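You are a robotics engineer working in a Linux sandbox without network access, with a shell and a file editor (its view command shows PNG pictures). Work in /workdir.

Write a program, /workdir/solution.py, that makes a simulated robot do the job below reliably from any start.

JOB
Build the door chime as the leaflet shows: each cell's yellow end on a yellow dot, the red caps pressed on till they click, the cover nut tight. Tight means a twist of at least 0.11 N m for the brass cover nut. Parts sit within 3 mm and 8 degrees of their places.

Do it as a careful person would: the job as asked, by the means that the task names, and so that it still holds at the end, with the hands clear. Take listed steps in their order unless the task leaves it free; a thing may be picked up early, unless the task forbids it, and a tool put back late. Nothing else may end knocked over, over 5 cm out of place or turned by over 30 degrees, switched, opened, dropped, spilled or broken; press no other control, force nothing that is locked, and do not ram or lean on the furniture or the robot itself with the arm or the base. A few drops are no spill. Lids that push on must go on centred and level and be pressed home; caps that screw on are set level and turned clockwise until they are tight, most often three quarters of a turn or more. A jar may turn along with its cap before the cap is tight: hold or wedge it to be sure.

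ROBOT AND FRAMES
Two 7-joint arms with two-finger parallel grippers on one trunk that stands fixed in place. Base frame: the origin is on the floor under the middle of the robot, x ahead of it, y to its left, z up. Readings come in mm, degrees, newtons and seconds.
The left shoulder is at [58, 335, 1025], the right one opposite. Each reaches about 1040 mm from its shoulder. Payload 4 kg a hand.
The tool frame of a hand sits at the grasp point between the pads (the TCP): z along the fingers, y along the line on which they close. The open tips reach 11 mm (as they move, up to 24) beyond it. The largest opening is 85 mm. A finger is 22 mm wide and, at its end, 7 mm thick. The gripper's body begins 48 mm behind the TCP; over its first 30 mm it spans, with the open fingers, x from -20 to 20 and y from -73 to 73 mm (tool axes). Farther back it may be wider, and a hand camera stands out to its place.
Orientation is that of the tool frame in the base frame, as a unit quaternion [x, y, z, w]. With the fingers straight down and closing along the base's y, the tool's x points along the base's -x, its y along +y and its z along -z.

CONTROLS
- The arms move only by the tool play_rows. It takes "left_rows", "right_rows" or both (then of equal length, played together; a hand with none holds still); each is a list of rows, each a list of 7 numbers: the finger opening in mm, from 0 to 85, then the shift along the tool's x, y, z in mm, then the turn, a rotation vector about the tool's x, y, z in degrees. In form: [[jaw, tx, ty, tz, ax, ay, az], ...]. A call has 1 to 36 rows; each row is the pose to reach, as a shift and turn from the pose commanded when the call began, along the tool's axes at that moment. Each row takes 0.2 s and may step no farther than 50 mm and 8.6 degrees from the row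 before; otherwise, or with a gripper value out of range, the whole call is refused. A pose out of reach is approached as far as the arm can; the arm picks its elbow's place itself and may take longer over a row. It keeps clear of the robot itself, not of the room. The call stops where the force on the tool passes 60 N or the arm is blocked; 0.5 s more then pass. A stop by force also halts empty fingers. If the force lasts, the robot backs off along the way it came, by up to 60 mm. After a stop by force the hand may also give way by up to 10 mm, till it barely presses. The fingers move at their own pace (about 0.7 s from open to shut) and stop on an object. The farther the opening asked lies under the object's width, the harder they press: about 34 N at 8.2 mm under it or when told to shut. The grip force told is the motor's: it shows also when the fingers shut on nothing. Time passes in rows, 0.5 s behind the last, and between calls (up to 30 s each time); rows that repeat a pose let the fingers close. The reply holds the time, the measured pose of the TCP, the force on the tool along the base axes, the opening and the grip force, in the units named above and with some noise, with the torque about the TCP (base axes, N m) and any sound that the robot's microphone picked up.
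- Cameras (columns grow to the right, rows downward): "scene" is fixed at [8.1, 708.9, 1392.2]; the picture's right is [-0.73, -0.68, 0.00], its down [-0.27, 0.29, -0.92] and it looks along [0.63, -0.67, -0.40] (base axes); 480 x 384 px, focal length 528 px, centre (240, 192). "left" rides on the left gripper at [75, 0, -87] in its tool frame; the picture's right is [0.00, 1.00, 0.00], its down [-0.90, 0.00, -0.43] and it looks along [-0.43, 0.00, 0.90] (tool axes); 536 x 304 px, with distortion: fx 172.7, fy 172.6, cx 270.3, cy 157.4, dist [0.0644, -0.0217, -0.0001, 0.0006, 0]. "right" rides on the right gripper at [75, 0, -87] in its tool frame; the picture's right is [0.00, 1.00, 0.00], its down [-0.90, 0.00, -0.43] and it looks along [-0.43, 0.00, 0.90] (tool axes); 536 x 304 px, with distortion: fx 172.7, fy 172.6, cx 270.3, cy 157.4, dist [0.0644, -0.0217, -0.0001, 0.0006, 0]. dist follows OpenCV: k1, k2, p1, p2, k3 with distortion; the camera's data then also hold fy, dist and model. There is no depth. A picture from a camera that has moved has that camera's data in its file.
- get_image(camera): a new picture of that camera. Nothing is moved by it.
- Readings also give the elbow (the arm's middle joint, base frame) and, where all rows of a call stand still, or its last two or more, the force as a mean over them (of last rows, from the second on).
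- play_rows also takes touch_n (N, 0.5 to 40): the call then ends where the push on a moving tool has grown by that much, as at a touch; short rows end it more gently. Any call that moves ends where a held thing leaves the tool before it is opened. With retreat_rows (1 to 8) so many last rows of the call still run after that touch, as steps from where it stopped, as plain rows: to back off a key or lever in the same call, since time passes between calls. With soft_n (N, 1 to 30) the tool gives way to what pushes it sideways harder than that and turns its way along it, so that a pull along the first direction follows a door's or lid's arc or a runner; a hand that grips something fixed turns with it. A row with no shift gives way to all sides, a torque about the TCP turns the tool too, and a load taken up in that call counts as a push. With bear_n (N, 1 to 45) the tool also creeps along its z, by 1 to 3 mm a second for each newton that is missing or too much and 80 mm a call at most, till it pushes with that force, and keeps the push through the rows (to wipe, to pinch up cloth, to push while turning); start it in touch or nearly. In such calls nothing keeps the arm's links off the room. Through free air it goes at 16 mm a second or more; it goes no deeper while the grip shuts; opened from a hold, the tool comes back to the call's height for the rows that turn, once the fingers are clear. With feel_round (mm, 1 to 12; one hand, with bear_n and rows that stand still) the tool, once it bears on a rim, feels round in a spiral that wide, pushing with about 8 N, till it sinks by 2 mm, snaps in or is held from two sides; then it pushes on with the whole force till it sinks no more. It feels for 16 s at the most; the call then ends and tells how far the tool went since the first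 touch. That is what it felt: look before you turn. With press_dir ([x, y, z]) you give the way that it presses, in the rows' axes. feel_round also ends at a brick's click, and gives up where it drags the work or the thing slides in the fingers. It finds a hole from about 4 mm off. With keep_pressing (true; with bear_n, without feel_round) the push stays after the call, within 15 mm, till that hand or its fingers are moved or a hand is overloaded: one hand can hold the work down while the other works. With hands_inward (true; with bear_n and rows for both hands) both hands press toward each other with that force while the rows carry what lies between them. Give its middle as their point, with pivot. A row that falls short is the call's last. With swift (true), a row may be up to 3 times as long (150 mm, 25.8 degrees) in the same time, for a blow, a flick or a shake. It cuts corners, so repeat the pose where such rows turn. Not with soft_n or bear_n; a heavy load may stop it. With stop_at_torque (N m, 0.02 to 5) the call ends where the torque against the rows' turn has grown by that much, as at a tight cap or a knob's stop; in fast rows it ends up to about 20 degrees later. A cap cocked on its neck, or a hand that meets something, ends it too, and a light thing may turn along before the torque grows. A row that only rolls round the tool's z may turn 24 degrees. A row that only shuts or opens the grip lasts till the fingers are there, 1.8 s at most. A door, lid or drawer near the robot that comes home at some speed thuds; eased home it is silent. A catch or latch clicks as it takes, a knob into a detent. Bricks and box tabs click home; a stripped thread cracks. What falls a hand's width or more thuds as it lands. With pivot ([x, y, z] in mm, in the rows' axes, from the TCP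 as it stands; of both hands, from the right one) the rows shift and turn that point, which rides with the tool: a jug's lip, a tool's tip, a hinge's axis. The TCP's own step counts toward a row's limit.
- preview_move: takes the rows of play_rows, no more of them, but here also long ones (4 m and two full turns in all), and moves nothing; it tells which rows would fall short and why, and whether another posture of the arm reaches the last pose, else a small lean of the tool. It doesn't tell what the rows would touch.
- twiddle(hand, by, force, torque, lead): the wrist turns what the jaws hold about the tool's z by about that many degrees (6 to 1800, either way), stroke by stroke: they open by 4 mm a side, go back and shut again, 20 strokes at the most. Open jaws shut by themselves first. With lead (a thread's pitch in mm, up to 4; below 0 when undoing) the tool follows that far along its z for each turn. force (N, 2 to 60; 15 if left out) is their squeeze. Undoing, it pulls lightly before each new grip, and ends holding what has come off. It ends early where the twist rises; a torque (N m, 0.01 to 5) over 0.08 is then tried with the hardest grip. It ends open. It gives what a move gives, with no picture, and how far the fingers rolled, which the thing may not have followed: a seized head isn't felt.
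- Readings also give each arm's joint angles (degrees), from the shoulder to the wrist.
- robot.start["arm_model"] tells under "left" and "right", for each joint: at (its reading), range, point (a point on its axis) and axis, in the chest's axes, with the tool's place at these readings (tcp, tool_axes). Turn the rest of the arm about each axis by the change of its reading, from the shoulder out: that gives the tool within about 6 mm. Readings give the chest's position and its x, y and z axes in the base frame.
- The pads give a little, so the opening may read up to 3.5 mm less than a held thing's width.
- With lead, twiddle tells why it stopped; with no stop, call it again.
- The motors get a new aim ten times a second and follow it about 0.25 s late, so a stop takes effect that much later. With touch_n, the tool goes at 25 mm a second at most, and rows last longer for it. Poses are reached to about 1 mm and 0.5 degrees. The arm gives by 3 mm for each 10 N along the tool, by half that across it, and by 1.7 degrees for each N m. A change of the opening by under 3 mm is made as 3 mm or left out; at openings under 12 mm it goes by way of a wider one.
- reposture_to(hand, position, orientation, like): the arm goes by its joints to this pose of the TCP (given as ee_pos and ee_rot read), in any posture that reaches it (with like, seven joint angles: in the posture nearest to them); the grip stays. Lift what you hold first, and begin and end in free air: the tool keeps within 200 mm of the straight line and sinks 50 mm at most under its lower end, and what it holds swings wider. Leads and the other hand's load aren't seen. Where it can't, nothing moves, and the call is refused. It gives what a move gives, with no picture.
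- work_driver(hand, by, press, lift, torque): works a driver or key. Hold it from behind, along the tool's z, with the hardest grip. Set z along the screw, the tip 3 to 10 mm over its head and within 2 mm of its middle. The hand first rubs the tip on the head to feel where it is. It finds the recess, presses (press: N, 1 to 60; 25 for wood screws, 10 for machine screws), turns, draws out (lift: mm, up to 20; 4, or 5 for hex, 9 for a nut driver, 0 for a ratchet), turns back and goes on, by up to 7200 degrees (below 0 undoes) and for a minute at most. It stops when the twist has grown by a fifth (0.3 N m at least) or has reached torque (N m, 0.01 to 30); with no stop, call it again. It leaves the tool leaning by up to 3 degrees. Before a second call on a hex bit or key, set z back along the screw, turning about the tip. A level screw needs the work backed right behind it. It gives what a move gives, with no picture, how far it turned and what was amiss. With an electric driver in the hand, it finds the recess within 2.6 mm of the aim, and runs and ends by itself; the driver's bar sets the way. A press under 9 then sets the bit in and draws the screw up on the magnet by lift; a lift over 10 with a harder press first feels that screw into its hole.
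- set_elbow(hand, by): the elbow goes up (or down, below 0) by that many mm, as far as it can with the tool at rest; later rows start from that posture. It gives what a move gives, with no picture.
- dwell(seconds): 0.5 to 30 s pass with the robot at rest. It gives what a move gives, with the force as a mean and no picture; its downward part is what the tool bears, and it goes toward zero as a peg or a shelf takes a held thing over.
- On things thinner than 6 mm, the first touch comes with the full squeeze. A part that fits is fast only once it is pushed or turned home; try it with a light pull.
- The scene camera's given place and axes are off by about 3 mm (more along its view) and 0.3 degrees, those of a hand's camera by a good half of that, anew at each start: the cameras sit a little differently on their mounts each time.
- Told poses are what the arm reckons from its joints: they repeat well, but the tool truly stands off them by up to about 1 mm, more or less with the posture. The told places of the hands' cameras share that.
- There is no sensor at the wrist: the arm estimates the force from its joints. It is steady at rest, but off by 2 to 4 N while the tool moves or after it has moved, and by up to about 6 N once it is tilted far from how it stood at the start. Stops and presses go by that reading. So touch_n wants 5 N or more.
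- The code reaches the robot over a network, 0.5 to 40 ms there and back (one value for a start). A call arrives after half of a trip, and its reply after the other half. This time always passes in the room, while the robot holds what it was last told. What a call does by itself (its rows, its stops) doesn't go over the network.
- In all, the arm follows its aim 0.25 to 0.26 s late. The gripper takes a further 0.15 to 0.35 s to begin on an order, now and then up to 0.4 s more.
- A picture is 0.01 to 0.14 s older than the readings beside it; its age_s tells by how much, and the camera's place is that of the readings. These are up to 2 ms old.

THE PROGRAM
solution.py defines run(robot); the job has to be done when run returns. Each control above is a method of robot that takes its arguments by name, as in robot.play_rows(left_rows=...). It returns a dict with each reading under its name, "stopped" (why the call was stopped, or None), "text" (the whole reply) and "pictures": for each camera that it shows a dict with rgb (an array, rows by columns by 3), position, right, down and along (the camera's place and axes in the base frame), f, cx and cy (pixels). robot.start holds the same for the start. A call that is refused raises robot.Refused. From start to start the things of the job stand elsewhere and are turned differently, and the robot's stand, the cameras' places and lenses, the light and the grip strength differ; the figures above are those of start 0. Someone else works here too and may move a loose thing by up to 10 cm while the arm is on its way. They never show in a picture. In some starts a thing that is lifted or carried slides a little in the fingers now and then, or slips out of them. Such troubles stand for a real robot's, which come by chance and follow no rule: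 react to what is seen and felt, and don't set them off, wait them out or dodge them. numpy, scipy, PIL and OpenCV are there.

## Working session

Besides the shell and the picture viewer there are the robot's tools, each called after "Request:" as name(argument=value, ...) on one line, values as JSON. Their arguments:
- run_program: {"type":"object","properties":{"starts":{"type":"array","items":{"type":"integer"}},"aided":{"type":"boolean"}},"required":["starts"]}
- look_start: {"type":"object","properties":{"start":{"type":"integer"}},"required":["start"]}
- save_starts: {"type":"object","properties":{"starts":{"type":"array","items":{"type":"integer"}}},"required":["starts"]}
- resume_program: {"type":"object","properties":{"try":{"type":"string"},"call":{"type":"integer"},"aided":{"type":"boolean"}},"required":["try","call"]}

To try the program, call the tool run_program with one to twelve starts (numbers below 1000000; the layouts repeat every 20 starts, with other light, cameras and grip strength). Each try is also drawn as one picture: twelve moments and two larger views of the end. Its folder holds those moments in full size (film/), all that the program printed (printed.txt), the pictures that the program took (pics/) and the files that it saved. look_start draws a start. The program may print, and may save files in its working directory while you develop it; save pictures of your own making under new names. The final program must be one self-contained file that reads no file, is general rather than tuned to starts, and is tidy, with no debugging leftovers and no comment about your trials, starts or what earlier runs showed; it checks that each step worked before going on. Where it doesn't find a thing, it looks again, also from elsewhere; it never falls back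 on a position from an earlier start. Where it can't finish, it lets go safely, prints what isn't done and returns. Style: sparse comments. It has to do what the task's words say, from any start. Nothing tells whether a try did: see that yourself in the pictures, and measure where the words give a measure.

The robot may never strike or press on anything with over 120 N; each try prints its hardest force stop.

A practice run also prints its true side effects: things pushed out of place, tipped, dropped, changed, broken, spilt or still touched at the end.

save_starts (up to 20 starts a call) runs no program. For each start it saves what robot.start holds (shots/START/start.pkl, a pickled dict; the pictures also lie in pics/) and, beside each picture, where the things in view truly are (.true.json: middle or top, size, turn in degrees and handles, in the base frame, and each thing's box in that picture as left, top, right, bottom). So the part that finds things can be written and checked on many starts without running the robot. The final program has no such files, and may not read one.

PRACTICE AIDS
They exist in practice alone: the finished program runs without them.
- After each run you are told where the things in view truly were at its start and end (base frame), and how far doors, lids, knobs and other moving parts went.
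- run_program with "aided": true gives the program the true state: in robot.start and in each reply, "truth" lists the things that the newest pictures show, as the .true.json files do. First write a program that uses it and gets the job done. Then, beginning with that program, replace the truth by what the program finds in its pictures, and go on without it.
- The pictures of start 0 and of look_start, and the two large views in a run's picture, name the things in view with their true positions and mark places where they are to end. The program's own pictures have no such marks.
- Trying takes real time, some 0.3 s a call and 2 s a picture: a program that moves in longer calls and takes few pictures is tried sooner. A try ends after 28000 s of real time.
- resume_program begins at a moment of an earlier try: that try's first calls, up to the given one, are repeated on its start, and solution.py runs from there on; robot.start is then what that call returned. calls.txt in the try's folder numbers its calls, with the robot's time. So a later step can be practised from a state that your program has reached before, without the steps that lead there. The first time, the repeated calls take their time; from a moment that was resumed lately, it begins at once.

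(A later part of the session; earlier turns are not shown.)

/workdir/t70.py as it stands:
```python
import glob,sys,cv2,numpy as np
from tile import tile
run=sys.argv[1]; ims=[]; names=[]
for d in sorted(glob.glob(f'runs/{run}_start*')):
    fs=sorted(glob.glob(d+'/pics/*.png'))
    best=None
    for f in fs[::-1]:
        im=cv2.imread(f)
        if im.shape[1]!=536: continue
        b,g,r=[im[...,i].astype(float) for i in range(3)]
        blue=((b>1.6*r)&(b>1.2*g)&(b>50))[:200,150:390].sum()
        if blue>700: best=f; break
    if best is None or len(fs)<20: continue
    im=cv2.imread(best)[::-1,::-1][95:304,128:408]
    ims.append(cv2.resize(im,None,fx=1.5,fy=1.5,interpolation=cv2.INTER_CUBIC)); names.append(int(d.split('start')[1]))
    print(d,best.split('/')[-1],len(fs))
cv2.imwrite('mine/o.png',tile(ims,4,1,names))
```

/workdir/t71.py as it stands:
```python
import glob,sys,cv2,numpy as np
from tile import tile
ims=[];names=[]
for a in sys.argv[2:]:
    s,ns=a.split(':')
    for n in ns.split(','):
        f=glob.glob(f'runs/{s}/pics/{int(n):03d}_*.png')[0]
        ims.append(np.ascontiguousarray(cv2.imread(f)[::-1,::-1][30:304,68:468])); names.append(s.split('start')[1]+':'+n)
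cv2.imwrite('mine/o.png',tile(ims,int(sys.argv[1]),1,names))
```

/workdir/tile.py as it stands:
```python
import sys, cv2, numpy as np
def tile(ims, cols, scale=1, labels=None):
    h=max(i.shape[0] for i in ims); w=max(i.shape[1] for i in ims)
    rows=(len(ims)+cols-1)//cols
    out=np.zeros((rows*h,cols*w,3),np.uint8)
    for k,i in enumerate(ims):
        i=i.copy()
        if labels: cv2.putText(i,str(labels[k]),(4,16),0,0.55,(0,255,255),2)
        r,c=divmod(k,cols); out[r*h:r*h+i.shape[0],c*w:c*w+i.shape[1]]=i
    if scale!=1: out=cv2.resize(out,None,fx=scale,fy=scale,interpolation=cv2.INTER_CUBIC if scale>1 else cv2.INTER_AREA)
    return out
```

Request:
run_program(starts=[120,121,122,123,124,125,126,127,128,129,130,131])

```text
start 120: the program ran to its end; ended at 1003 s after 529 calls; force stops 0; side effects: none; picture: runs/053_start120/film.png
truly, at the start (base frame, mm): rubber grommet middle [520.0, 269.0, 910.0], turned 10.0 degrees; green chime cell middle [626.0, 267.0, 917.0], turned -90.0 degrees; rubber grommet middle [568.0, 309.0, 910.0], turned -64.0 degrees; green chime cell middle [626.0, 222.0, 917.0], turned -90.0 degrees; rubber grommet middle [482.0, 90.0, 910.0], turned 18.0 degrees; green chime cell middle [626.0, 177.0, 917.0], turned -90.0 degrees; rubber grommet middle [481.0, 35.0, 910.0], turned 32.0 degrees; green chime cell middle [626.0, 133.0, 917.0], turned -90.0 degrees; long tone bar middle [592.0, -294.0, 919.0], turned -103.0 degrees; short tone bar middle [542.0, -282.0, 919.0], turned -103.0 degrees; blue cell clamp middle [495.0, -272.0, 921.0], turned -103.0 degrees; striker coil middle [663.0, -235.0, 920.0], turned -175.0 degrees; brown chime cover middle [783.0, -275.0, 930.0], turned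 -90.0 degrees; red push cap middle [690.0, 348.0, 911.0], turned -69.0 degrees; red push cap middle [466.0, -29.0, 911.0], turned 54.0 degrees; red push cap middle [496.0, 203.0, 911.0], turned 36.0 degrees
truly, at the end (base frame, mm): green chime cell middle [574.0, -45.0, 923.0], turned 90.0 degrees; green chime cell middle [573.0, -17.0, 923.0], turned -90.0 degrees; green chime cell middle [574.0, 11.0, 923.0], turned 90.0 degrees; green chime cell middle [574.0, 39.0, 923.0], turned -90.0 degrees; long tone bar middle [618.0, -32.0, 931.0], turned -90.0 degrees; short tone bar middle [528.0, -32.0, 931.0], turned -90.0 degrees; blue cell clamp middle [573.0, -3.0, 935.0], turned -90.0 degrees; striker coil middle [573.0, -122.0, 928.0], turned 90.0 degrees; brown chime cover middle [573.0, -32.0, 938.0], turned -90.0 degrees; red push cap middle [528.0, -72.0, 939.0], turned 33.0 degrees; red push cap middle [618.0, 23.0, 939.0], turned 57.0 degrees; red push cap middle [618.0, -89.0, 939.0], turned 33.0 degrees; red push cap middle [528.0, 8.0, 939.0], turned 29.0 degrees; brass cover nut middle [573.0, -91.0, 959.0], turned 33.0 degrees; brass latch bolt middle [518.0, 390.0, 919.0], turned -90.0 degrees; steel thumb nut middle [518.0, 449.0, 912.0], turned -90.0 degrees
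The chime is built.

start 121: the program ran to its end; ended at 901 s after 485 calls; force stops 0; side effects: none; picture: runs/053_start121/film.png
truly, at the start (base frame, mm): rubber grommet middle [442.0, 126.0, 910.0], turned -56.0 degrees; green chime cell middle [519.0, 209.0, 917.0], turned -91.0 degrees; rubber grommet middle [368.0, 5.0, 910.0], turned -29.0 degrees; green chime cell middle [518.0, 164.0, 917.0], turned -91.0 degrees; rubber grommet middle [386.0, 96.0, 910.0], turned 101.0 degrees; green chime cell middle [518.0, 119.0, 917.0], turned -91.0 degrees; rubber grommet middle [379.0, 158.0, 910.0], turned 21.0 degrees; green chime cell middle [517.0, 74.0, 917.0], turned -91.0 degrees; long tone bar middle [496.0, -344.0, 919.0], turned -94.0 degrees; short tone bar middle [445.0, -341.0, 919.0], turned -94.0 degrees; blue cell clamp middle [397.0, -338.0, 921.0], turned -94.0 degrees; striker coil middle [559.0, -252.0, 920.0], turned 41.0 degrees; brown chime cover middle [683.0, -333.0, 930.0], turned -89.0 degrees; red push cap middle [384.0, -31.0, 911.0], turned -37.0 degrees; red push cap middle [486.0, 272.0, 911.0], turned -145.0 degrees; red push cap middle [457.0, 77.0, 911.0], turned -60.0 degrees
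truly, at the end (base frame, mm): green chime cell middle [473.0, -98.0, 923.0], turned 90.0 degrees; green chime cell middle [472.0, -14.0, 923.0], turned -90.0 degrees; green chime cell middle [473.0, -70.0, 923.0], turned -90.0 degrees; green chime cell middle [473.0, -42.0, 923.0], turned 90.0 degrees; long tone bar middle [517.0, -86.0, 931.0], turned -90.0 degrees; short tone bar middle [427.0, -85.0, 931.0], turned -89.0 degrees; blue cell clamp middle [472.0, -56.0, 935.0], turned -90.0 degrees; striker coil middle [472.0, -176.0, 928.0], turned 90.0 degrees; brown chime cover middle [472.0, -86.0, 938.0], turned -90.0 degrees; red push cap middle [517.0, -142.0, 939.0], turned -37.0 degrees; red push cap middle [427.0, -126.0, 939.0], turned -160.0 degrees; red push cap middle [517.0, -30.0, 939.0], turned -63.0 degrees; red push cap middle [427.0, -46.0, 939.0], turned -142.0 degrees; brass cover nut middle [472.0, -144.0, 959.0], turned 56.0 degrees; brass latch bolt middle [418.0, 340.0, 919.0], turned -90.0 degrees; steel thumb nut middle [418.0, 399.0, 912.0], turned -90.0 degrees
The chime is built.

start 122: the program ran to its end; ended at 908 s after 474 calls; force stops 0; side effects: none; picture: runs/053_start122/film.png
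truly, at the start (base frame, mm): rubber grommet middle [408.0, 123.0, 910.0], turned 49.0 degrees; green chime cell middle [476.0, 204.0, 917.0], turned -80.0 degrees; rubber grommet middle [441.0, 258.0, 910.0], turned 112.0 degrees; green chime cell middle [484.0, 159.0, 917.0], turned -80.0 degrees; rubber grommet middle [367.0, -54.0, 910.0], turned -108.0 degrees; green chime cell middle [492.0, 115.0, 917.0], turned -80.0 degrees; rubber grommet middle [384.0, -174.0, 910.0], turned -119.0 degrees; green chime cell middle [500.0, 71.0, 917.0], turned -80.0 degrees; long tone bar middle [517.0, -323.0, 919.0], turned -85.0 degrees; short tone bar middle [466.0, -327.0, 919.0], turned -85.0 degrees; blue cell clamp middle [418.0, -331.0, 921.0], turned -85.0 degrees; striker coil middle [569.0, -354.0, 920.0], turned -4.0 degrees; brown chime cover middle [676.0, -343.0, 930.0], turned -84.0 degrees; red push cap middle [574.0, 292.0, 911.0], turned -98.0 degrees; red push cap middle [387.0, 39.0, 911.0], turned -4.0 degrees; red push cap middle [409.0, 160.0, 911.0], turned 31.0 degrees
truly, at the end (base frame, mm): green chime cell middle [474.0, -39.0, 923.0], turned 90.0 degrees; green chime cell middle [472.0, -12.0, 923.0], turned -90.0 degrees; green chime cell middle [474.0, -96.0, 923.0], turned 90.0 degrees; green chime cell middle [473.0, -68.0, 923.0], turned -90.0 degrees; long tone bar middle [518.0, -83.0, 931.0], turned -90.0 degrees; short tone bar middle [428.0, -83.0, 931.0], turned -90.0 degrees; blue cell clamp middle [473.0, -53.0, 935.0], turned -90.0 degrees; striker coil middle [473.0, -173.0, 928.0], turned 91.0 degrees; brown chime cover middle [473.0, -83.0, 938.0], turned -90.0 degrees; red push cap middle [428.0, -123.0, 939.0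], turned -128.0 degrees; red push cap middle [518.0, -27.0, 939.0], turned -4.0 degrees; red push cap middle [518.0, -139.0, 939.0], turned 31.0 degrees; red push cap middle [428.0, -43.0, 939.0], turned -20.0 degrees; brass cover nut middle [473.0, -141.0, 959.0], turned 168.0 degrees; brass latch bolt middle [418.0, 340.0, 919.0], turned -90.0 degrees; steel thumb nut middle [418.0, 399.0, 912.0], turned -90.0 degrees
The chime is built.

start 123: the program ran to its end; ended at 889 s after 479 calls; force stops 0; side effects: none; picture: runs/053_start123/film.png
truly, at the start (base frame, mm): rubber grommet middle [369.0, 26.0, 910.0], turned -118.0 degrees; green chime cell middle [526.0, 218.0, 917.0], turned -90.0 degrees; rubber grommet middle [441.0, 216.0, 910.0], turned -164.0 degrees; green chime cell middle [526.0, 173.0, 917.0], turned -90.0 degrees; rubber grommet middle [484.0, 273.0, 910.0], turned -141.0 degrees; green chime cell middle [526.0, 128.0, 917.0], turned -90.0 degrees; rubber grommet middle [384.0, 75.0, 910.0], turned -35.0 degrees; green chime cell middle [526.0, 83.0, 917.0], turned -90.0 degrees; long tone bar middle [489.0, -328.0, 919.0], turned -97.0 degrees; short tone bar middle [438.0, -322.0, 919.0], turned -97.0 degrees; blue cell clamp middle [390.0, -317.0, 921.0], turned -97.0 degrees; striker coil middle [559.0, -273.0, 920.0], turned 98.0 degrees; brown chime cover middle [674.0, -335.0, 930.0], turned -89.0 degrees; red push cap middle [415.0, 154.0, 911.0], turned 124.0 degrees; red push cap middle [381.0, 144.0, 911.0], turned 11.0 degrees; red push cap middle [427.0, 69.0, 911.0], turned -139.0 degrees
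truly, at the end (base frame, mm): green chime cell middle [474.0, -96.0, 923.0], turned 90.0 degrees; green chime cell middle [473.0, -68.0, 923.0], turned -90.0 degrees; green chime cell middle [474.0, -40.0, 923.0], turned 91.0 degrees; green chime cell middle [474.0, -12.0, 923.0], turned -90.0 degrees; long tone bar middle [518.0, -83.0, 931.0], turned -90.0 degrees; short tone bar middle [429.0, -84.0, 931.0], turned -89.0 degrees; blue cell clamp middle [474.0, -54.0, 935.0], turned -90.0 degrees; striker coil middle [474.0, -174.0, 928.0], turned 90.0 degrees; brown chime cover middle [473.0, -84.0, 938.0], turned -90.0 degrees; red push cap middle [428.0, -44.0, 939.0], turned 123.0 degrees; red push cap middle [429.0, -124.0, 939.0], turned 12.0 degrees; red push cap middle [519.0, -140.0, 939.0], turned -140.0 degrees; red push cap middle [518.0, -28.0, 939.0], turned 51.0 degrees; brass cover nut middle [474.0, -142.0, 959.0], turned -179.0 degrees; brass latch bolt middle [418.0, 340.0, 919.0], turned -90.0 degrees; steel thumb nut middle [418.0, 399.0, 912.0], turned -90.0 degrees
The chime is built.

start 124: the program ran to its end; ended at 876 s after 472 calls; force stops 0; side effects: none; picture: runs/053_start124/film.png
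truly, at the start (base frame, mm): rubber grommet middle [389.0, 36.0, 910.0], turned -134.0 degrees; green chime cell middle [499.0, 176.0, 917.0], turned -82.0 degrees; rubber grommet middle [383.0, -75.0, 910.0], turned 28.0 degrees; green chime cell middle [505.0, 131.0, 917.0], turned -82.0 degrees; rubber grommet middle [434.0, 68.0, 910.0], turned 109.0 degrees; green chime cell middle [512.0, 87.0, 917.0], turned -82.0 degrees; rubber grommet middle [433.0, 18.0, 910.0], turned -75.0 degrees; green chime cell middle [518.0, 42.0, 917.0], turned -82.0 degrees; long tone bar middle [506.0, -388.0, 919.0], turned -103.0 degrees; short tone bar middle [456.0, -376.0, 919.0], turned -103.0 degrees; blue cell clamp middle [409.0, -365.0, 921.0], turned -103.0 degrees; striker coil middle [580.0, -357.0, 920.0], turned -3.0 degrees; brown chime cover middle [685.0, -389.0, 930.0], turned -89.0 degrees; red push cap middle [403.0, 151.0, 911.0], turned 163.0 degrees; red push cap middle [547.0, 230.0, 911.0], turned 142.0 degrees; red push cap middle [411.0, 220.0, 911.0], turned -17.0 degrees
truly, at the end (base frame, mm): green chime cell middle [473.0, -60.0, 923.0], turned -90.0 degrees; green chime cell middle [473.0, -143.0, 923.0], turned 90.0 degrees; green chime cell middle [473.0, -88.0, 923.0], turned 90.0 degrees; green chime cell middle [472.0, -116.0, 923.0], turned -90.0 degrees; long tone bar middle [517.0, -131.0, 931.0], turned -90.0 degrees; short tone bar middle [427.0, -131.0, 931.0], turned -90.0 degrees; blue cell clamp middle [473.0, -102.0, 935.0], turned -90.0 degrees; striker coil middle [472.0, -222.0, 928.0], turned 90.0 degrees; brown chime cover middle [472.0, -131.0, 938.0], turned -90.0 degrees; red push cap middle [517.0, -187.0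, 939.0], turned 164.0 degrees; red push cap middle [427.0, -91.0, 939.0], turned 143.0 degrees; red push cap middle [427.0, -171.0, 939.0], turned -17.0 degrees; red push cap middle [517.0, -75.0, 939.0], turned 64.0 degrees; brass cover nut middle [472.0, -189.0, 959.0], turned 59.0 degrees; brass latch bolt middle [418.0, 290.0, 919.0], turned -90.0 degrees; steel thumb nut middle [418.0, 349.0, 912.0], turned -90.0 degrees
The chime is built.

start 125: the program ran to its end; ended at 916 s after 487 calls; force stops 0; side effects: none; picture: runs/053_start125/film.png
truly, at the start (base frame, mm): rubber grommet middle [371.0, 249.0, 910.0], turned -113.0 degrees; green chime cell middle [476.0, 217.0, 917.0], turned -90.0 degrees; rubber grommet middle [328.0, -148.0, 910.0], turned 48.0 degrees; green chime cell middle [476.0, 172.0, 917.0], turned -90.0 degrees; rubber grommet middle [397.0, 79.0, 910.0], turned -170.0 degrees; green chime cell middle [476.0, 127.0, 917.0], turned -90.0 degrees; rubber grommet middle [343.0, 62.0, 910.0], turned 178.0 degrees; green chime cell middle [476.0, 82.0, 917.0], turned -90.0 degrees; long tone bar middle [452.0, -333.0, 919.0], turned -85.0 degrees; short tone bar middle [401.0, -338.0, 919.0], turned -85.0 degrees; blue cell clamp middle [353.0, -342.0, 921.0], turned -85.0 degrees; striker coil middle [515.0, -272.0, 920.0], turned -167.0 degrees; brown chime cover middle [633.0, -325.0, 930.0], turned -90.0 degrees; red push cap middle [379.0, 185.0, 911.0], turned 94.0 degrees; red push cap middle [337.0, 278.0, 911.0], turned 169.0 degrees; red push cap middle [327.0, -224.0, 911.0], turned 5.0 degrees
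truly, at the end (base frame, mm): green chime cell middle [425.0, -92.0, 923.0], turned 90.0 degrees; green chime cell middle [425.0, -36.0, 923.0], turned 90.0 degrees; green chime cell middle [424.0, -8.0, 923.0], turned -90.0 degrees; green chime cell middle [424.0, -64.0, 923.0], turned -90.0 degrees; long tone bar middle [469.0, -80.0, 931.0], turned -90.0 degrees; short tone bar middle [379.0, -80.0, 931.0], turned -90.0 degrees; blue cell clamp middle [424.0, -50.0, 935.0], turned -90.0 degrees; striker coil middle [424.0, -170.0, 928.0], turned -90.0 degrees; brown chime cover middle [424.0, -80.0, 938.0], turned -90.0 degrees; red push cap middle [379.0, -120.0, 939.0], turned 93.0 degrees; red push cap middle [379.0, -40.0, 939.0], turned 168.0 degrees; red push cap middle [469.0, -136.0, 939.0], turned 5.0 degrees; red push cap middle [469.0, -24.0, 939.0], turned 160.0 degrees; brass cover nut middle [424.0, -138.0, 959.0], turned 90.0 degrees; brass latch bolt middle [368.0, 340.0, 919.0], turned -90.0 degrees; black lock cover middle [453.0, 390.0, 920.0], turned -90.0 degrees
The chime is built.

start 126: the program ran to its end; ended at 888 s after 472 calls; force stops 0; side effects: none; picture: runs/053_start126/film.png
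truly, at the start (base frame, mm): rubber grommet middle [325.0, 128.0, 910.0], turned 131.0 degrees; green chime cell middle [453.0, 317.0, 917.0], turned -84.0 degrees; rubber grommet middle [333.0, -96.0, 910.0], turned -36.0 degrees; green chime cell middle [458.0, 272.0, 917.0], turned -84.0 degrees; rubber grommet middle [603.0, 379.0, 910.0], turned 51.0 degrees; green chime cell middle [463.0, 227.0, 917.0], turned -84.0 degrees; rubber grommet middle [344.0, 342.0, 910.0], turned 20.0 degrees; green chime cell middle [468.0, 183.0, 917.0], turned -84.0 degrees; long tone bar middle [477.0, -242.0, 919.0], turned -88.0 degrees; short tone bar middle [426.0, -244.0, 919.0], turned -88.0 degrees; blue cell clamp middle [378.0, -246.0, 921.0], turned -88.0 degrees; striker coil middle [520.0, -225.0, 920.0], turned 0.0 degrees; brown chime cover middle [620.0, -217.0, 930.0], turned -86.0 degrees; red push cap middle [358.0, 408.0, 911.0], turned -149.0 degrees; red push cap middle [342.0, 184.0, 911.0], turned 159.0 degrees; red push cap middle [429.0, 378.0, 911.0], turned 84.0 degrees
truly, at the end (base frame, mm): green chime cell middle [424.0, 6.0, 923.0], turned 90.0 degrees; green chime cell middle [424.0, 90.0, 923.0], turned -90.0 degrees; green chime cell middle [424.0, 62.0, 923.0], turned 90.0 degrees; green chime cell middle [423.0, 34.0, 923.0], turned -90.0 degrees; long tone bar middle [469.0, 19.0, 931.0], turned -90.0 degrees; short tone bar middle [378.0, 19.0, 931.0], turned -90.0 degrees; blue cell clamp middle [423.0, 49.0, 935.0], turned -90.0 degrees; striker coil middle [423.0, -71.0, 928.0], turned 90.0 degrees; brown chime cover middle [423.0, 19.0, 938.0], turned -90.0 degrees; red push cap middle [378.0, -21.0, 939.0], turned -178.0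 degrees; red push cap middle [468.0, -37.0, 939.0], turned 159.0 degrees; red push cap middle [378.0, 59.0, 939.0], turned 54.0 degrees; red push cap middle [468.0, 75.0, 939.0], turned -175.0 degrees; brass cover nut middle [423.0, -39.0, 959.0], turned 10.0 degrees; brass latch bolt middle [368.0, 440.0, 919.0], turned -90.0 degrees; black lock cover middle [453.0, 490.0, 920.0], turned -90.0 degrees
The chime is built.

start 127: the program ran to its end; ended at 920 s after 477 calls; force stops 0; side effects: none; picture: runs/053_start127/film.png
truly, at the start (base frame, mm): rubber grommet middle [680.0, 399.0, 910.0], turned 91.0 degrees; green chime cell middle [576.0, 317.0, 917.0], turned -90.0 degrees; rubber grommet middle [609.0, 371.0, 910.0], turned 14.0 degrees; green chime cell middle [576.0, 272.0, 917.0], turned -90.0 degrees; rubber grommet middle [428.0, 1.0, 910.0], turned 174.0 degrees; green chime cell middle [576.0, 227.0, 917.0], turned -90.0 degrees; rubber grommet middle [527.0, 368.0, 910.0], turned -160.0 degrees; green chime cell middle [576.0, 182.0, 917.0], turned -90.0 degrees; long tone bar middle [543.0, -215.0, 919.0], turned -96.0 degrees; short tone bar middle [492.0, -210.0, 919.0], turned -96.0 degrees; blue cell clamp middle [444.0, -206.0, 921.0], turned -96.0 degrees; striker coil middle [600.0, -275.0, 920.0], turned -5.0 degrees; brown chime cover middle [733.0, -225.0, 930.0], turned -90.0 degrees; red push cap middle [507.0, 244.0, 911.0], turned 133.0 degrees; red push cap middle [437.0, 285.0, 911.0], turned 131.0 degrees; red push cap middle [620.0, 429.0, 911.0], turned 155.0 degrees
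truly, at the end (base frame, mm): green chime cell middle [524.0, 5.0, 923.0], turned 90.0 degrees; green chime cell middle [524.0, 33.0, 923.0], turned -90.0 degrees; green chime cell middle [524.0, 61.0, 923.0], turned 90.0 degrees; green chime cell middle [524.0, 89.0, 923.0], turned -90.0 degrees; long tone bar middle [568.0, 18.0, 931.0], turned -90.0 degrees; short tone bar middle [478.0, 18.0, 931.0], turned -90.0 degrees; blue cell clamp middle [523.0, 47.0, 935.0], turned -90.0 degrees; striker coil middle [522.0, -73.0, 928.0], turned 90.0 degrees; brown chime cover middle [523.0, 17.0, 938.0], turned -90.0 degrees; red push cap middle [568.0, -39.0, 939.0], turned 133.0 degrees; red push cap middle [478.0, 57.0, 939.0], turned 116.0 degrees; red push cap middle [478.0, -23.0, 939.0], turned 124.0 degrees; red push cap middle [568.0, 73.0, 939.0], turned -21.0 degrees; brass cover nut middle [523.0, -41.0, 959.0], turned -160.0 degrees; brass latch bolt middle [468.0, 440.0, 919.0], turned -90.0 degrees; steel thumb nut middle [468.0, 499.0, 912.0], turned -90.0 degrees
The chime is built.

start 128: the program ran to its end; ended at 1140 s after 584 calls; force stops 0; side effects: none; picture: runs/053_start128/film.png
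truly, at the start (base frame, mm): rubber grommet middle [416.0, 278.0, 910.0], turned -44.0 degrees; green chime cell middle [576.0, 267.0, 917.0], turned -90.0 degrees; rubber grommet middle [432.0, -23.0, 910.0], turned -25.0 degrees; green chime cell middle [576.0, 222.0, 917.0], turned -90.0 degrees; rubber grommet middle [515.0, 336.0, 910.0], turned 2.0 degrees; green chime cell middle [576.0, 177.0, 917.0], turned -90.0 degrees; rubber grommet middle [439.0, 121.0, 910.0], turned -169.0 degrees; green chime cell middle [576.0, 132.0, 917.0], turned -90.0 degrees; long tone bar middle [564.0, -299.0, 919.0], turned -90.0 degrees; short tone bar middle [513.0, -299.0, 919.0], turned -90.0 degrees; blue cell clamp middle [465.0, -300.0, 921.0], turned -90.0 degrees; striker coil middle [623.0, -256.0, 920.0], turned 143.0 degrees; brown chime cover middle [734.0, -271.0, 930.0], turned -90.0 degrees; red push cap middle [509.0, 171.0, 911.0], turned 37.0 degrees; red push cap middle [484.0, 335.0, 911.0], turned 19.0 degrees; red push cap middle [431.0, 89.0, 911.0], turned 102.0 degrees
truly, at the end (base frame, mm): green chime cell middle [524.0, -16.0, 923.0], turned -90.0 degrees; green chime cell middle [525.0, -44.0, 923.0], turned -90.0 degrees; green chime cell middle [524.0, 12.0, 923.0], turned 90.0 degrees; green chime cell middle [524.0, 40.0, 923.0], turned -90.0 degrees; long tone bar middle [569.0, -31.0, 931.0], turned -90.0 degrees; short tone bar middle [479.0, -32.0, 931.0], turned -89.0 degrees; blue cell clamp middle [523.0, -2.0, 935.0], turned -90.0 degrees; striker coil middle [525.0, -122.0, 928.0], turned 90.0 degrees; brown chime cover middle [524.0, -32.0, 938.0], turned -90.0 degrees; red push cap middle [569.0, -87.0, 939.0], turned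 33.0 degrees; red push cap middle [478.0, 8.0, 939.0], turned 5.0 degrees; red push cap middle [568.0, 25.0, 939.0], turned 103.0 degrees; red push cap middle [479.0, -72.0, 939.0], turned -154.0 degrees; brass cover nut middle [524.0, -90.0, 959.0], turned -42.0 degrees; brass latch bolt middle [468.0, 390.0, 919.0], turned -90.0 degrees; steel thumb nut middle [468.0, 449.0, 912.0], turned -90.0 degrees
The chime is built.

start 129: the program ran to its end; ended at 907 s after 482 calls; force stops 0; side effects: none; picture: runs/053_start129/film.png
truly, at the start (base frame, mm): rubber grommet middle [413.0, 91.0, 910.0], turned 77.0 degrees; green chime cell middle [471.0, 156.0, 917.0], turned -86.0 degrees; rubber grommet middle [379.0, 84.0, 910.0], turned -112.0 degrees; green chime cell middle [475.0, 111.0, 917.0], turned -86.0 degrees; rubber grommet middle [333.0, -93.0, 910.0], turned 102.0 degrees; green chime cell middle [478.0, 66.0, 917.0], turned -86.0 degrees; rubber grommet middle [415.0, 29.0, 910.0], turned 12.0 degrees; green chime cell middle [481.0, 22.0, 917.0], turned -86.0 degrees; long tone bar middle [443.0, -389.0, 919.0], turned -92.0 degrees; short tone bar middle [392.0, -387.0, 919.0], turned -92.0 degrees; blue cell clamp middle [344.0, -386.0, 921.0], turned -92.0 degrees; striker coil middle [506.0, -311.0, 920.0], turned 74.0 degrees; brown chime cover middle [637.0, -378.0, 930.0], turned -91.0 degrees; red push cap middle [398.0, 240.0, 911.0], turned 3.0 degrees; red push cap middle [310.0, 13.0, 911.0], turned 106.0 degrees; red push cap middle [368.0, 177.0, 911.0], turned -160.0 degrees
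truly, at the end (base frame, mm): green chime cell middle [421.0, -56.0, 923.0], turned -90.0 degrees; green chime cell middle [421.0, -112.0, 923.0], turned -90.0 degrees; green chime cell middle [421.0, -140.0, 923.0], turned 90.0 degrees; green chime cell middle [421.0, -84.0, 923.0], turned 90.0 degrees; long tone bar middle [466.0, -128.0, 931.0], turned -90.0 degrees; short tone bar middle [376.0, -128.0, 931.0], turned -90.0 degrees; blue cell clamp middle [421.0, -99.0, 935.0], turned -90.0 degrees; striker coil middle [420.0, -218.0, 928.0], turned 90.0 degrees; brown chime cover middle [420.0, -128.0, 938.0], turned -90.0 degrees; red push cap middle [376.0, -88.0, 939.0], turned 4.0 degrees; red push cap middle [466.0, -72.0, 939.0], turned 105.0 degrees; red push cap middle [376.0, -168.0, 939.0], turned -160.0 degrees; red push cap middle [466.0, -184.0, 939.0], turned -41.0 degrees; brass cover nut middle [421.0, -186.0, 959.0], turned 165.0 degrees; brass latch bolt middle [368.0, 290.0, 919.0], turned -90.0 degrees; black lock cover middle [453.0, 340.0, 920.0], turned -90.0 degrees
The chime is built.

start 130: the program ran to its end; ended at 928 s after 487 calls; force stops 0; side effects: none; picture: runs/053_start130/film.png
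truly, at the start (base frame, mm): rubber grommet middle [500.0, 172.0, 910.0], turned 26.0 degrees; green chime cell middle [564.0, 295.0, 917.0], turned -86.0 degrees; rubber grommet middle [660.0, 356.0, 910.0], turned -59.0 degrees; green chime cell middle [567.0, 250.0, 917.0], turned -86.0 degrees; rubber grommet middle [452.0, 318.0, 910.0], turned -78.0 degrees; green chime cell middle [571.0, 205.0, 917.0], turned -86.0 degrees; rubber grommet middle [507.0, 307.0, 910.0], turned 108.0 degrees; green chime cell middle [574.0, 160.0, 917.0], turned -86.0 degrees; long tone bar middle [547.0, -270.0, 919.0], turned -86.0 degrees; short tone bar middle [496.0, -274.0, 919.0], turned -86.0 degrees; blue cell clamp middle [448.0, -277.0, 921.0], turned -86.0 degrees; striker coil middle [619.0, -249.0, 920.0], turned 35.0 degrees; brown chime cover middle [733.0, -275.0, 930.0], turned -90.0 degrees; red push cap middle [484.0, 266.0, 911.0], turned 41.0 degrees; red push cap middle [426.0, 67.0, 911.0], turned 76.0 degrees; red push cap middle [652.0, 314.0, 911.0], turned -161.0 degrees
truly, at the end (base frame, mm): green chime cell middle [525.0, -44.0, 924.0], turned 91.0 degrees; green chime cell middle [524.0, 12.0, 923.0], turned 91.0 degrees; green chime cell middle [524.0, -16.0, 923.0], turned -89.0 degrees; green chime cell middle [524.0, 40.0, 923.0], turned -89.0 degrees; long tone bar middle [569.0, -31.0, 931.0], turned -89.0 degrees; short tone bar middle [479.0, -32.0, 931.0], turned -89.0 degrees; blue cell clamp middle [524.0, -2.0, 935.0], turned -89.0 degrees; striker coil middle [526.0, -122.0, 928.0], turned 91.0 degrees; brown chime cover middle [524.0, -31.0, 938.0], turned -89.0 degrees; red push cap middle [479.0, 8.0, 939.0], turned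 42.0 degrees; red push cap middle [569.0, 25.0, 939.0], turned 76.0 degrees; red push cap middle [480.0, -72.0, 939.0], turned -70.0 degrees; red push cap middle [570.0, -87.0, 939.0], turned -156.0 degrees; brass cover nut middle [525.0, -90.0, 959.0], turned 57.0 degrees; brass latch bolt middle [468.0, 390.0, 919.0], turned -90.0 degrees; steel thumb nut middle [468.0, 449.0, 912.0], turned -90.0 degrees
The chime is built.

start 131: the program ran to its end; ended at 948 s after 500 calls; force stops 0; side effects: none; picture: runs/053_start131/film.png
truly, at the start (base frame, mm): rubber grommet middle [451.0, 228.0, 910.0], turned 153.0 degrees; green chime cell middle [521.0, 253.0, 917.0], turned -89.0 degrees; rubber grommet middle [467.0, 68.0, 910.0], turned -175.0 degrees; green chime cell middle [522.0, 208.0, 917.0], turned -89.0 degrees; rubber grommet middle [432.0, 148.0, 910.0], turned -123.0 degrees; green chime cell middle [523.0, 163.0, 917.0], turned -89.0 degrees; rubber grommet middle [396.0, 115.0, 910.0], turned -51.0 degrees; green chime cell middle [524.0, 118.0, 917.0], turned -89.0 degrees; long tone bar middle [487.0, -347.0, 919.0], turned -95.0 degrees; short tone bar middle [437.0, -342.0, 919.0], turned -95.0 degrees; blue cell clamp middle [389.0, -338.0, 921.0], turned -95.0 degrees; striker coil middle [570.0, -273.0, 920.0], turned -123.0 degrees; brown chime cover middle [684.0, -337.0, 930.0], turned -89.0 degrees; red push cap middle [423.0, 64.0, 911.0], turned 159.0 degrees; red push cap middle [372.0, 271.0, 911.0], turned -27.0 degrees; red push cap middle [357.0, 22.0, 911.0], turned -86.0 degrees
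truly, at the end (base frame, mm): green chime cell middle [474.0, -68.0, 923.0], turned -91.0 degrees; green chime cell middle [475.0, -40.0, 923.0], turned 89.0 degrees; green chime cell middle [475.0, -12.0, 923.0], turned -91.0 degrees; green chime cell middle [475.0, -96.0, 923.0], turned 90.0 degrees; long tone bar middle [519.0, -84.0, 931.0], turned -90.0 degrees; short tone bar middle [429.0, -83.0, 931.0], turned -91.0 degrees; blue cell clamp middle [475.0, -53.0, 935.0], turned -90.0 degrees; striker coil middle [473.0, -174.0, 928.0], turned -91.0 degrees; brown chime cover middle [474.0, -84.0, 938.0], turned -91.0 degrees; red push cap middle [519.0, -140.0, 939.0], turned 159.0 degrees; red push cap middle [429.0, -123.0, 939.0], turned -27.0 degrees; red push cap middle [519.0, -28.0, 939.0], turned -87.0 degrees; red push cap middle [429.0, -43.0, 939.0], turned -116.0 degrees; brass cover nut middle [474.0, -142.0, 959.0], turned 50.0 degrees; brass latch bolt middle [418.0, 340.0, 919.0], turned -90.0 degrees; bar rest middle [438.0, -343.0, 911.0], turned -96.0 degrees
The chime is built.
```

```bash
cd /workdir && cmp solution.py final_053.py && cmp solution.py runs/053_start120/solution.py && python3 t70.py 053; for s in 120 121 122 123 124 125 126 127 128 129 130 131; do echo -n "$s: "; awk '{print $4}' runs/053_start$s/calls.txt | sort | uniq -c | awk '{printf "%s %s, ", $2, $1} END {print ""}'; done
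```

```text
runs/053_start120 491_right.png 76
runs/053_start121 437_right.png 62
runs/053_start122 433_right.png 64
runs/053_start123 437_right.png 62
runs/053_start124 430_right.png 62
runs/053_start125 438_right.png 62
runs/053_start126 434_right.png 62
runs/053_start127 439_right.png 62
runs/053_start128 551_right.png 94
runs/053_start129 439_right.png 62
runs/053_start130 442_right.png 62
runs/053_start131 463_right.png 72
120: get_image 73, play_rows 448, set_elbow 4, twiddle 4, 
121: get_image 59, play_rows 411, set_elbow 11, twiddle 4, 
122: get_image 61, play_rows 408, set_elbow 1, twiddle 4, 
123: get_image 59, play_rows 405, set_elbow 11, twiddle 4, 
124: get_image 59, play_rows 406, set_elbow 3, twiddle 4, 
125: get_image 59, play_rows 416, reposture_to 1, set_elbow 7, twiddle 4, 
126: get_image 59, play_rows 400, set_elbow 9, twiddle 4, 
127: get_image 59, play_rows 409, set_elbow 5, twiddle 4, 
128: get_image 91, play_rows 488, set_elbow 1, twiddle 4, 
129: get_image 59, play_rows 413, reposture_to 1, set_elbow 5, twiddle 4, 
130: get_image 59, play_rows 423, set_elbow 1, twiddle 4, 
131: get_image 69, play_rows 426, set_elbow 1, twiddle 4, 
```

View /workdir/mine/o.png

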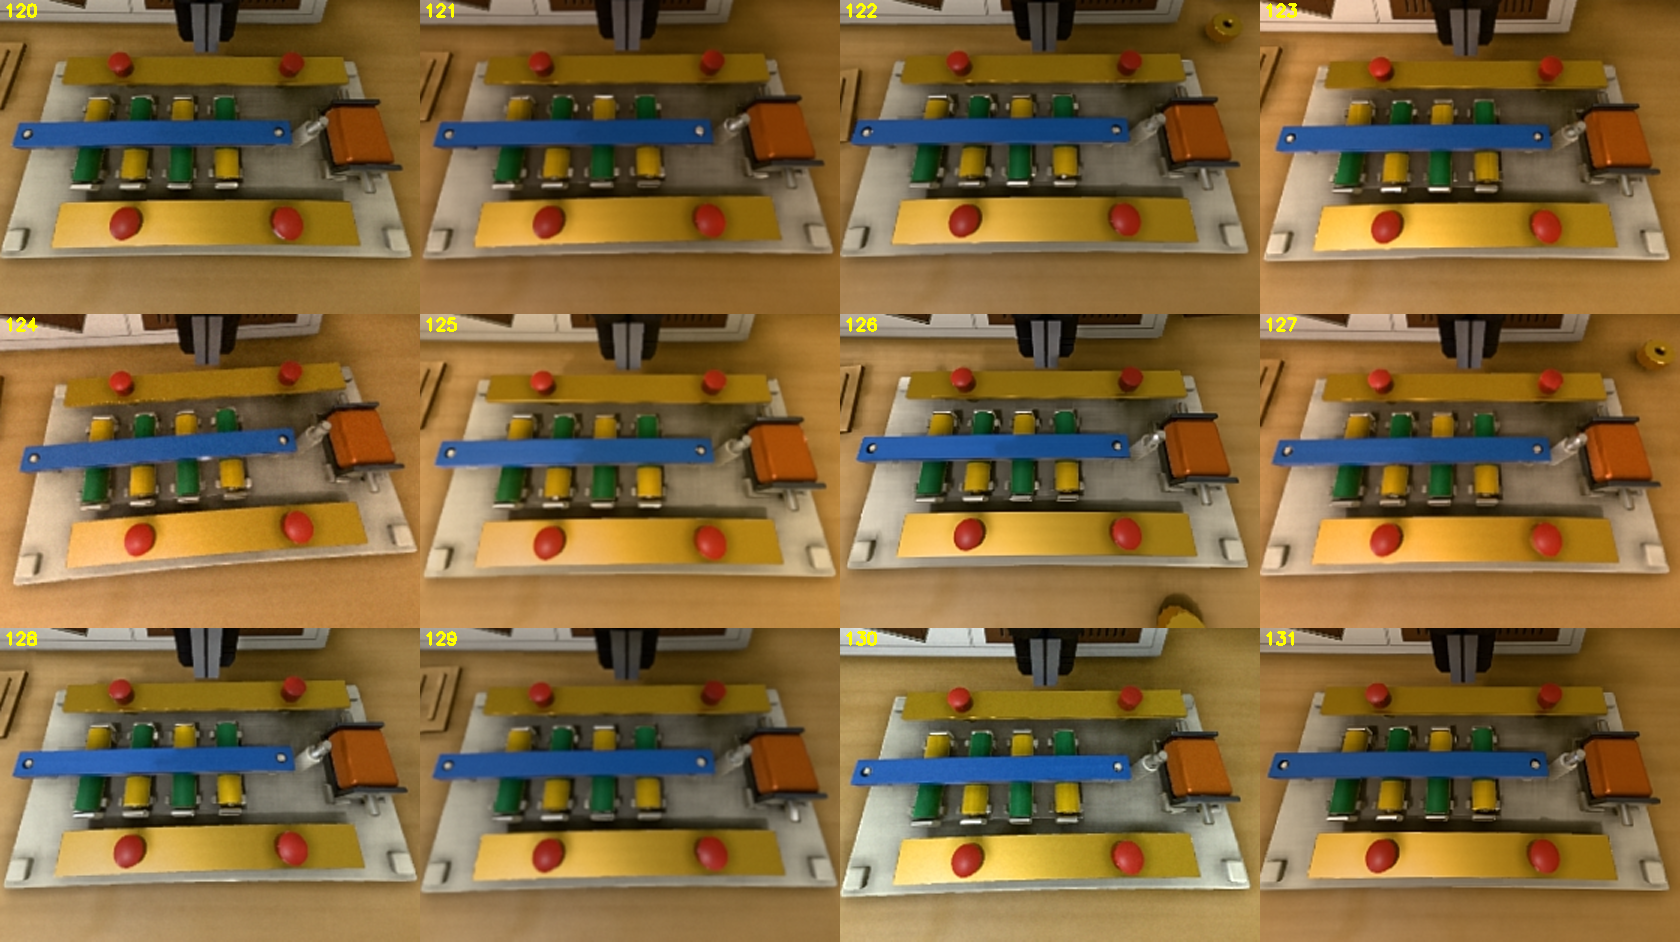

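```bash
cd /workdir && for s in 121 120 122 128 131; do echo -n "$s: "; ls runs/053_start$s/pics | grep png | grep -v '^000' | sed -E 's/^0*([0-9]+)_(.).*/\1\2/' | tr '\n' ' '; echo; done
```

```text
121: 3r 6r 8r 11r 13r 21r 24r 26r 28r 31r 35l 37l 40l 42l 50l 53l 55l 57l 60l 67l 84l 93l 114l 120l 141l 149l 170r 176r 191r 198r 213r 221r 236r 242r 258r 264r 280l 286l 302r 308r 322r 328r 342r 349r 366r 373r 391l 397l 413l 419l 437r 440r 447r 464r 475r 488r 500r 511r 522r 
120: 3r 6r 8r 11r 13r 21r 24r 26r 28r 31r 35l 38l 41l 43l 51l 54l 56l 58l 61l 68l 90l 98l 106l 109l 111l 113l 117l 126l 134l 137l 139l 141l 145l 153l 170l 177l 193l 201l 219r 225r 242r 250r 264r 270r 285r 291r 307l 309l 311l 318l 332l 339l 354r 361r 375r 382r 395r 402r 419l 425l 443l 449l 467l 475l 491r 493r 500r 513r 519r 533r 544r 555r 566r 
122: 3r 6r 8r 11r 13r 21r 24r 26r 28r 31r 35l 37l 40l 42l 50l 53l 55l 57l 60l 67l 87l 95l 112l 119l 137l 145l 163r 169r 184r 190r 204r 211r 225r 231r 247r 253r 268l 275l 292r 298r 312r 318r 333r 340r 359l 362l 364l 370l 387l 393l 409l 415l 433r 435r 441r 456r 464r 477r 488r 499r 510r 
128: 3r 6r 8r 11r 13r 21r 24r 26r 28r 31r 35l 37l 40l 42l 50l 53l 55l 57l 60l 67l 86l 94l 112l 120l 123l 125l 127l 141l 143l 146l 148l 152l 158l 177l 183l 204r 211r 225r 231r 249r 255r 270r 276r 292l 294l 296l 299l 301l 303l 306l 313l 327l 334l 350r 356r 370r 376r 389r 397r 415l 421l 437l 444l 462l 469l 471l 473l 475l 477l 479l 482l 484l 498l 500l 502l 504l 516l 519l 521l 523l 526l 532l 551r 553r 559r 572r 579r 592r 603r 614r 625r 
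131: 3r 6r 8r 11r 13r 21r 24r 26r 28r 31r 35l 37l 40l 42l 50l 53l 55l 57l 60l 67l 84l 93l 111l 118l 135l 143l 164r 170r 185r 191r 193r 196r 198r 201r 208r 222r 229r 244r 250r 266l 273l 288l 294l 310r 317r 319r 322r 324r 327r 333r 348r 354r 368r 375r 392r 398r 415r 421r 439l 445l 463r 465r 472r 485r 492r 505r 516r 527r 538r 
```

```bash
cd /workdir && python3 t71.py 5 053_start120:98,106,117,134,145,307,309,311 053_start122:359,362,364 053_start128:112,120,141,152,292,294,296,306,462,469,471,479,498,516,526 053_start131:191,193,317,319 && python3 -c "
import cv2; im=cv2.imread('mine/o.png'); cv2.imwrite('mine/o.png',cv2.resize(im,None,fx=0.9,fy=0.9,interpolation=cv2.INTER_AREA))"
```

```text
(no output)
```

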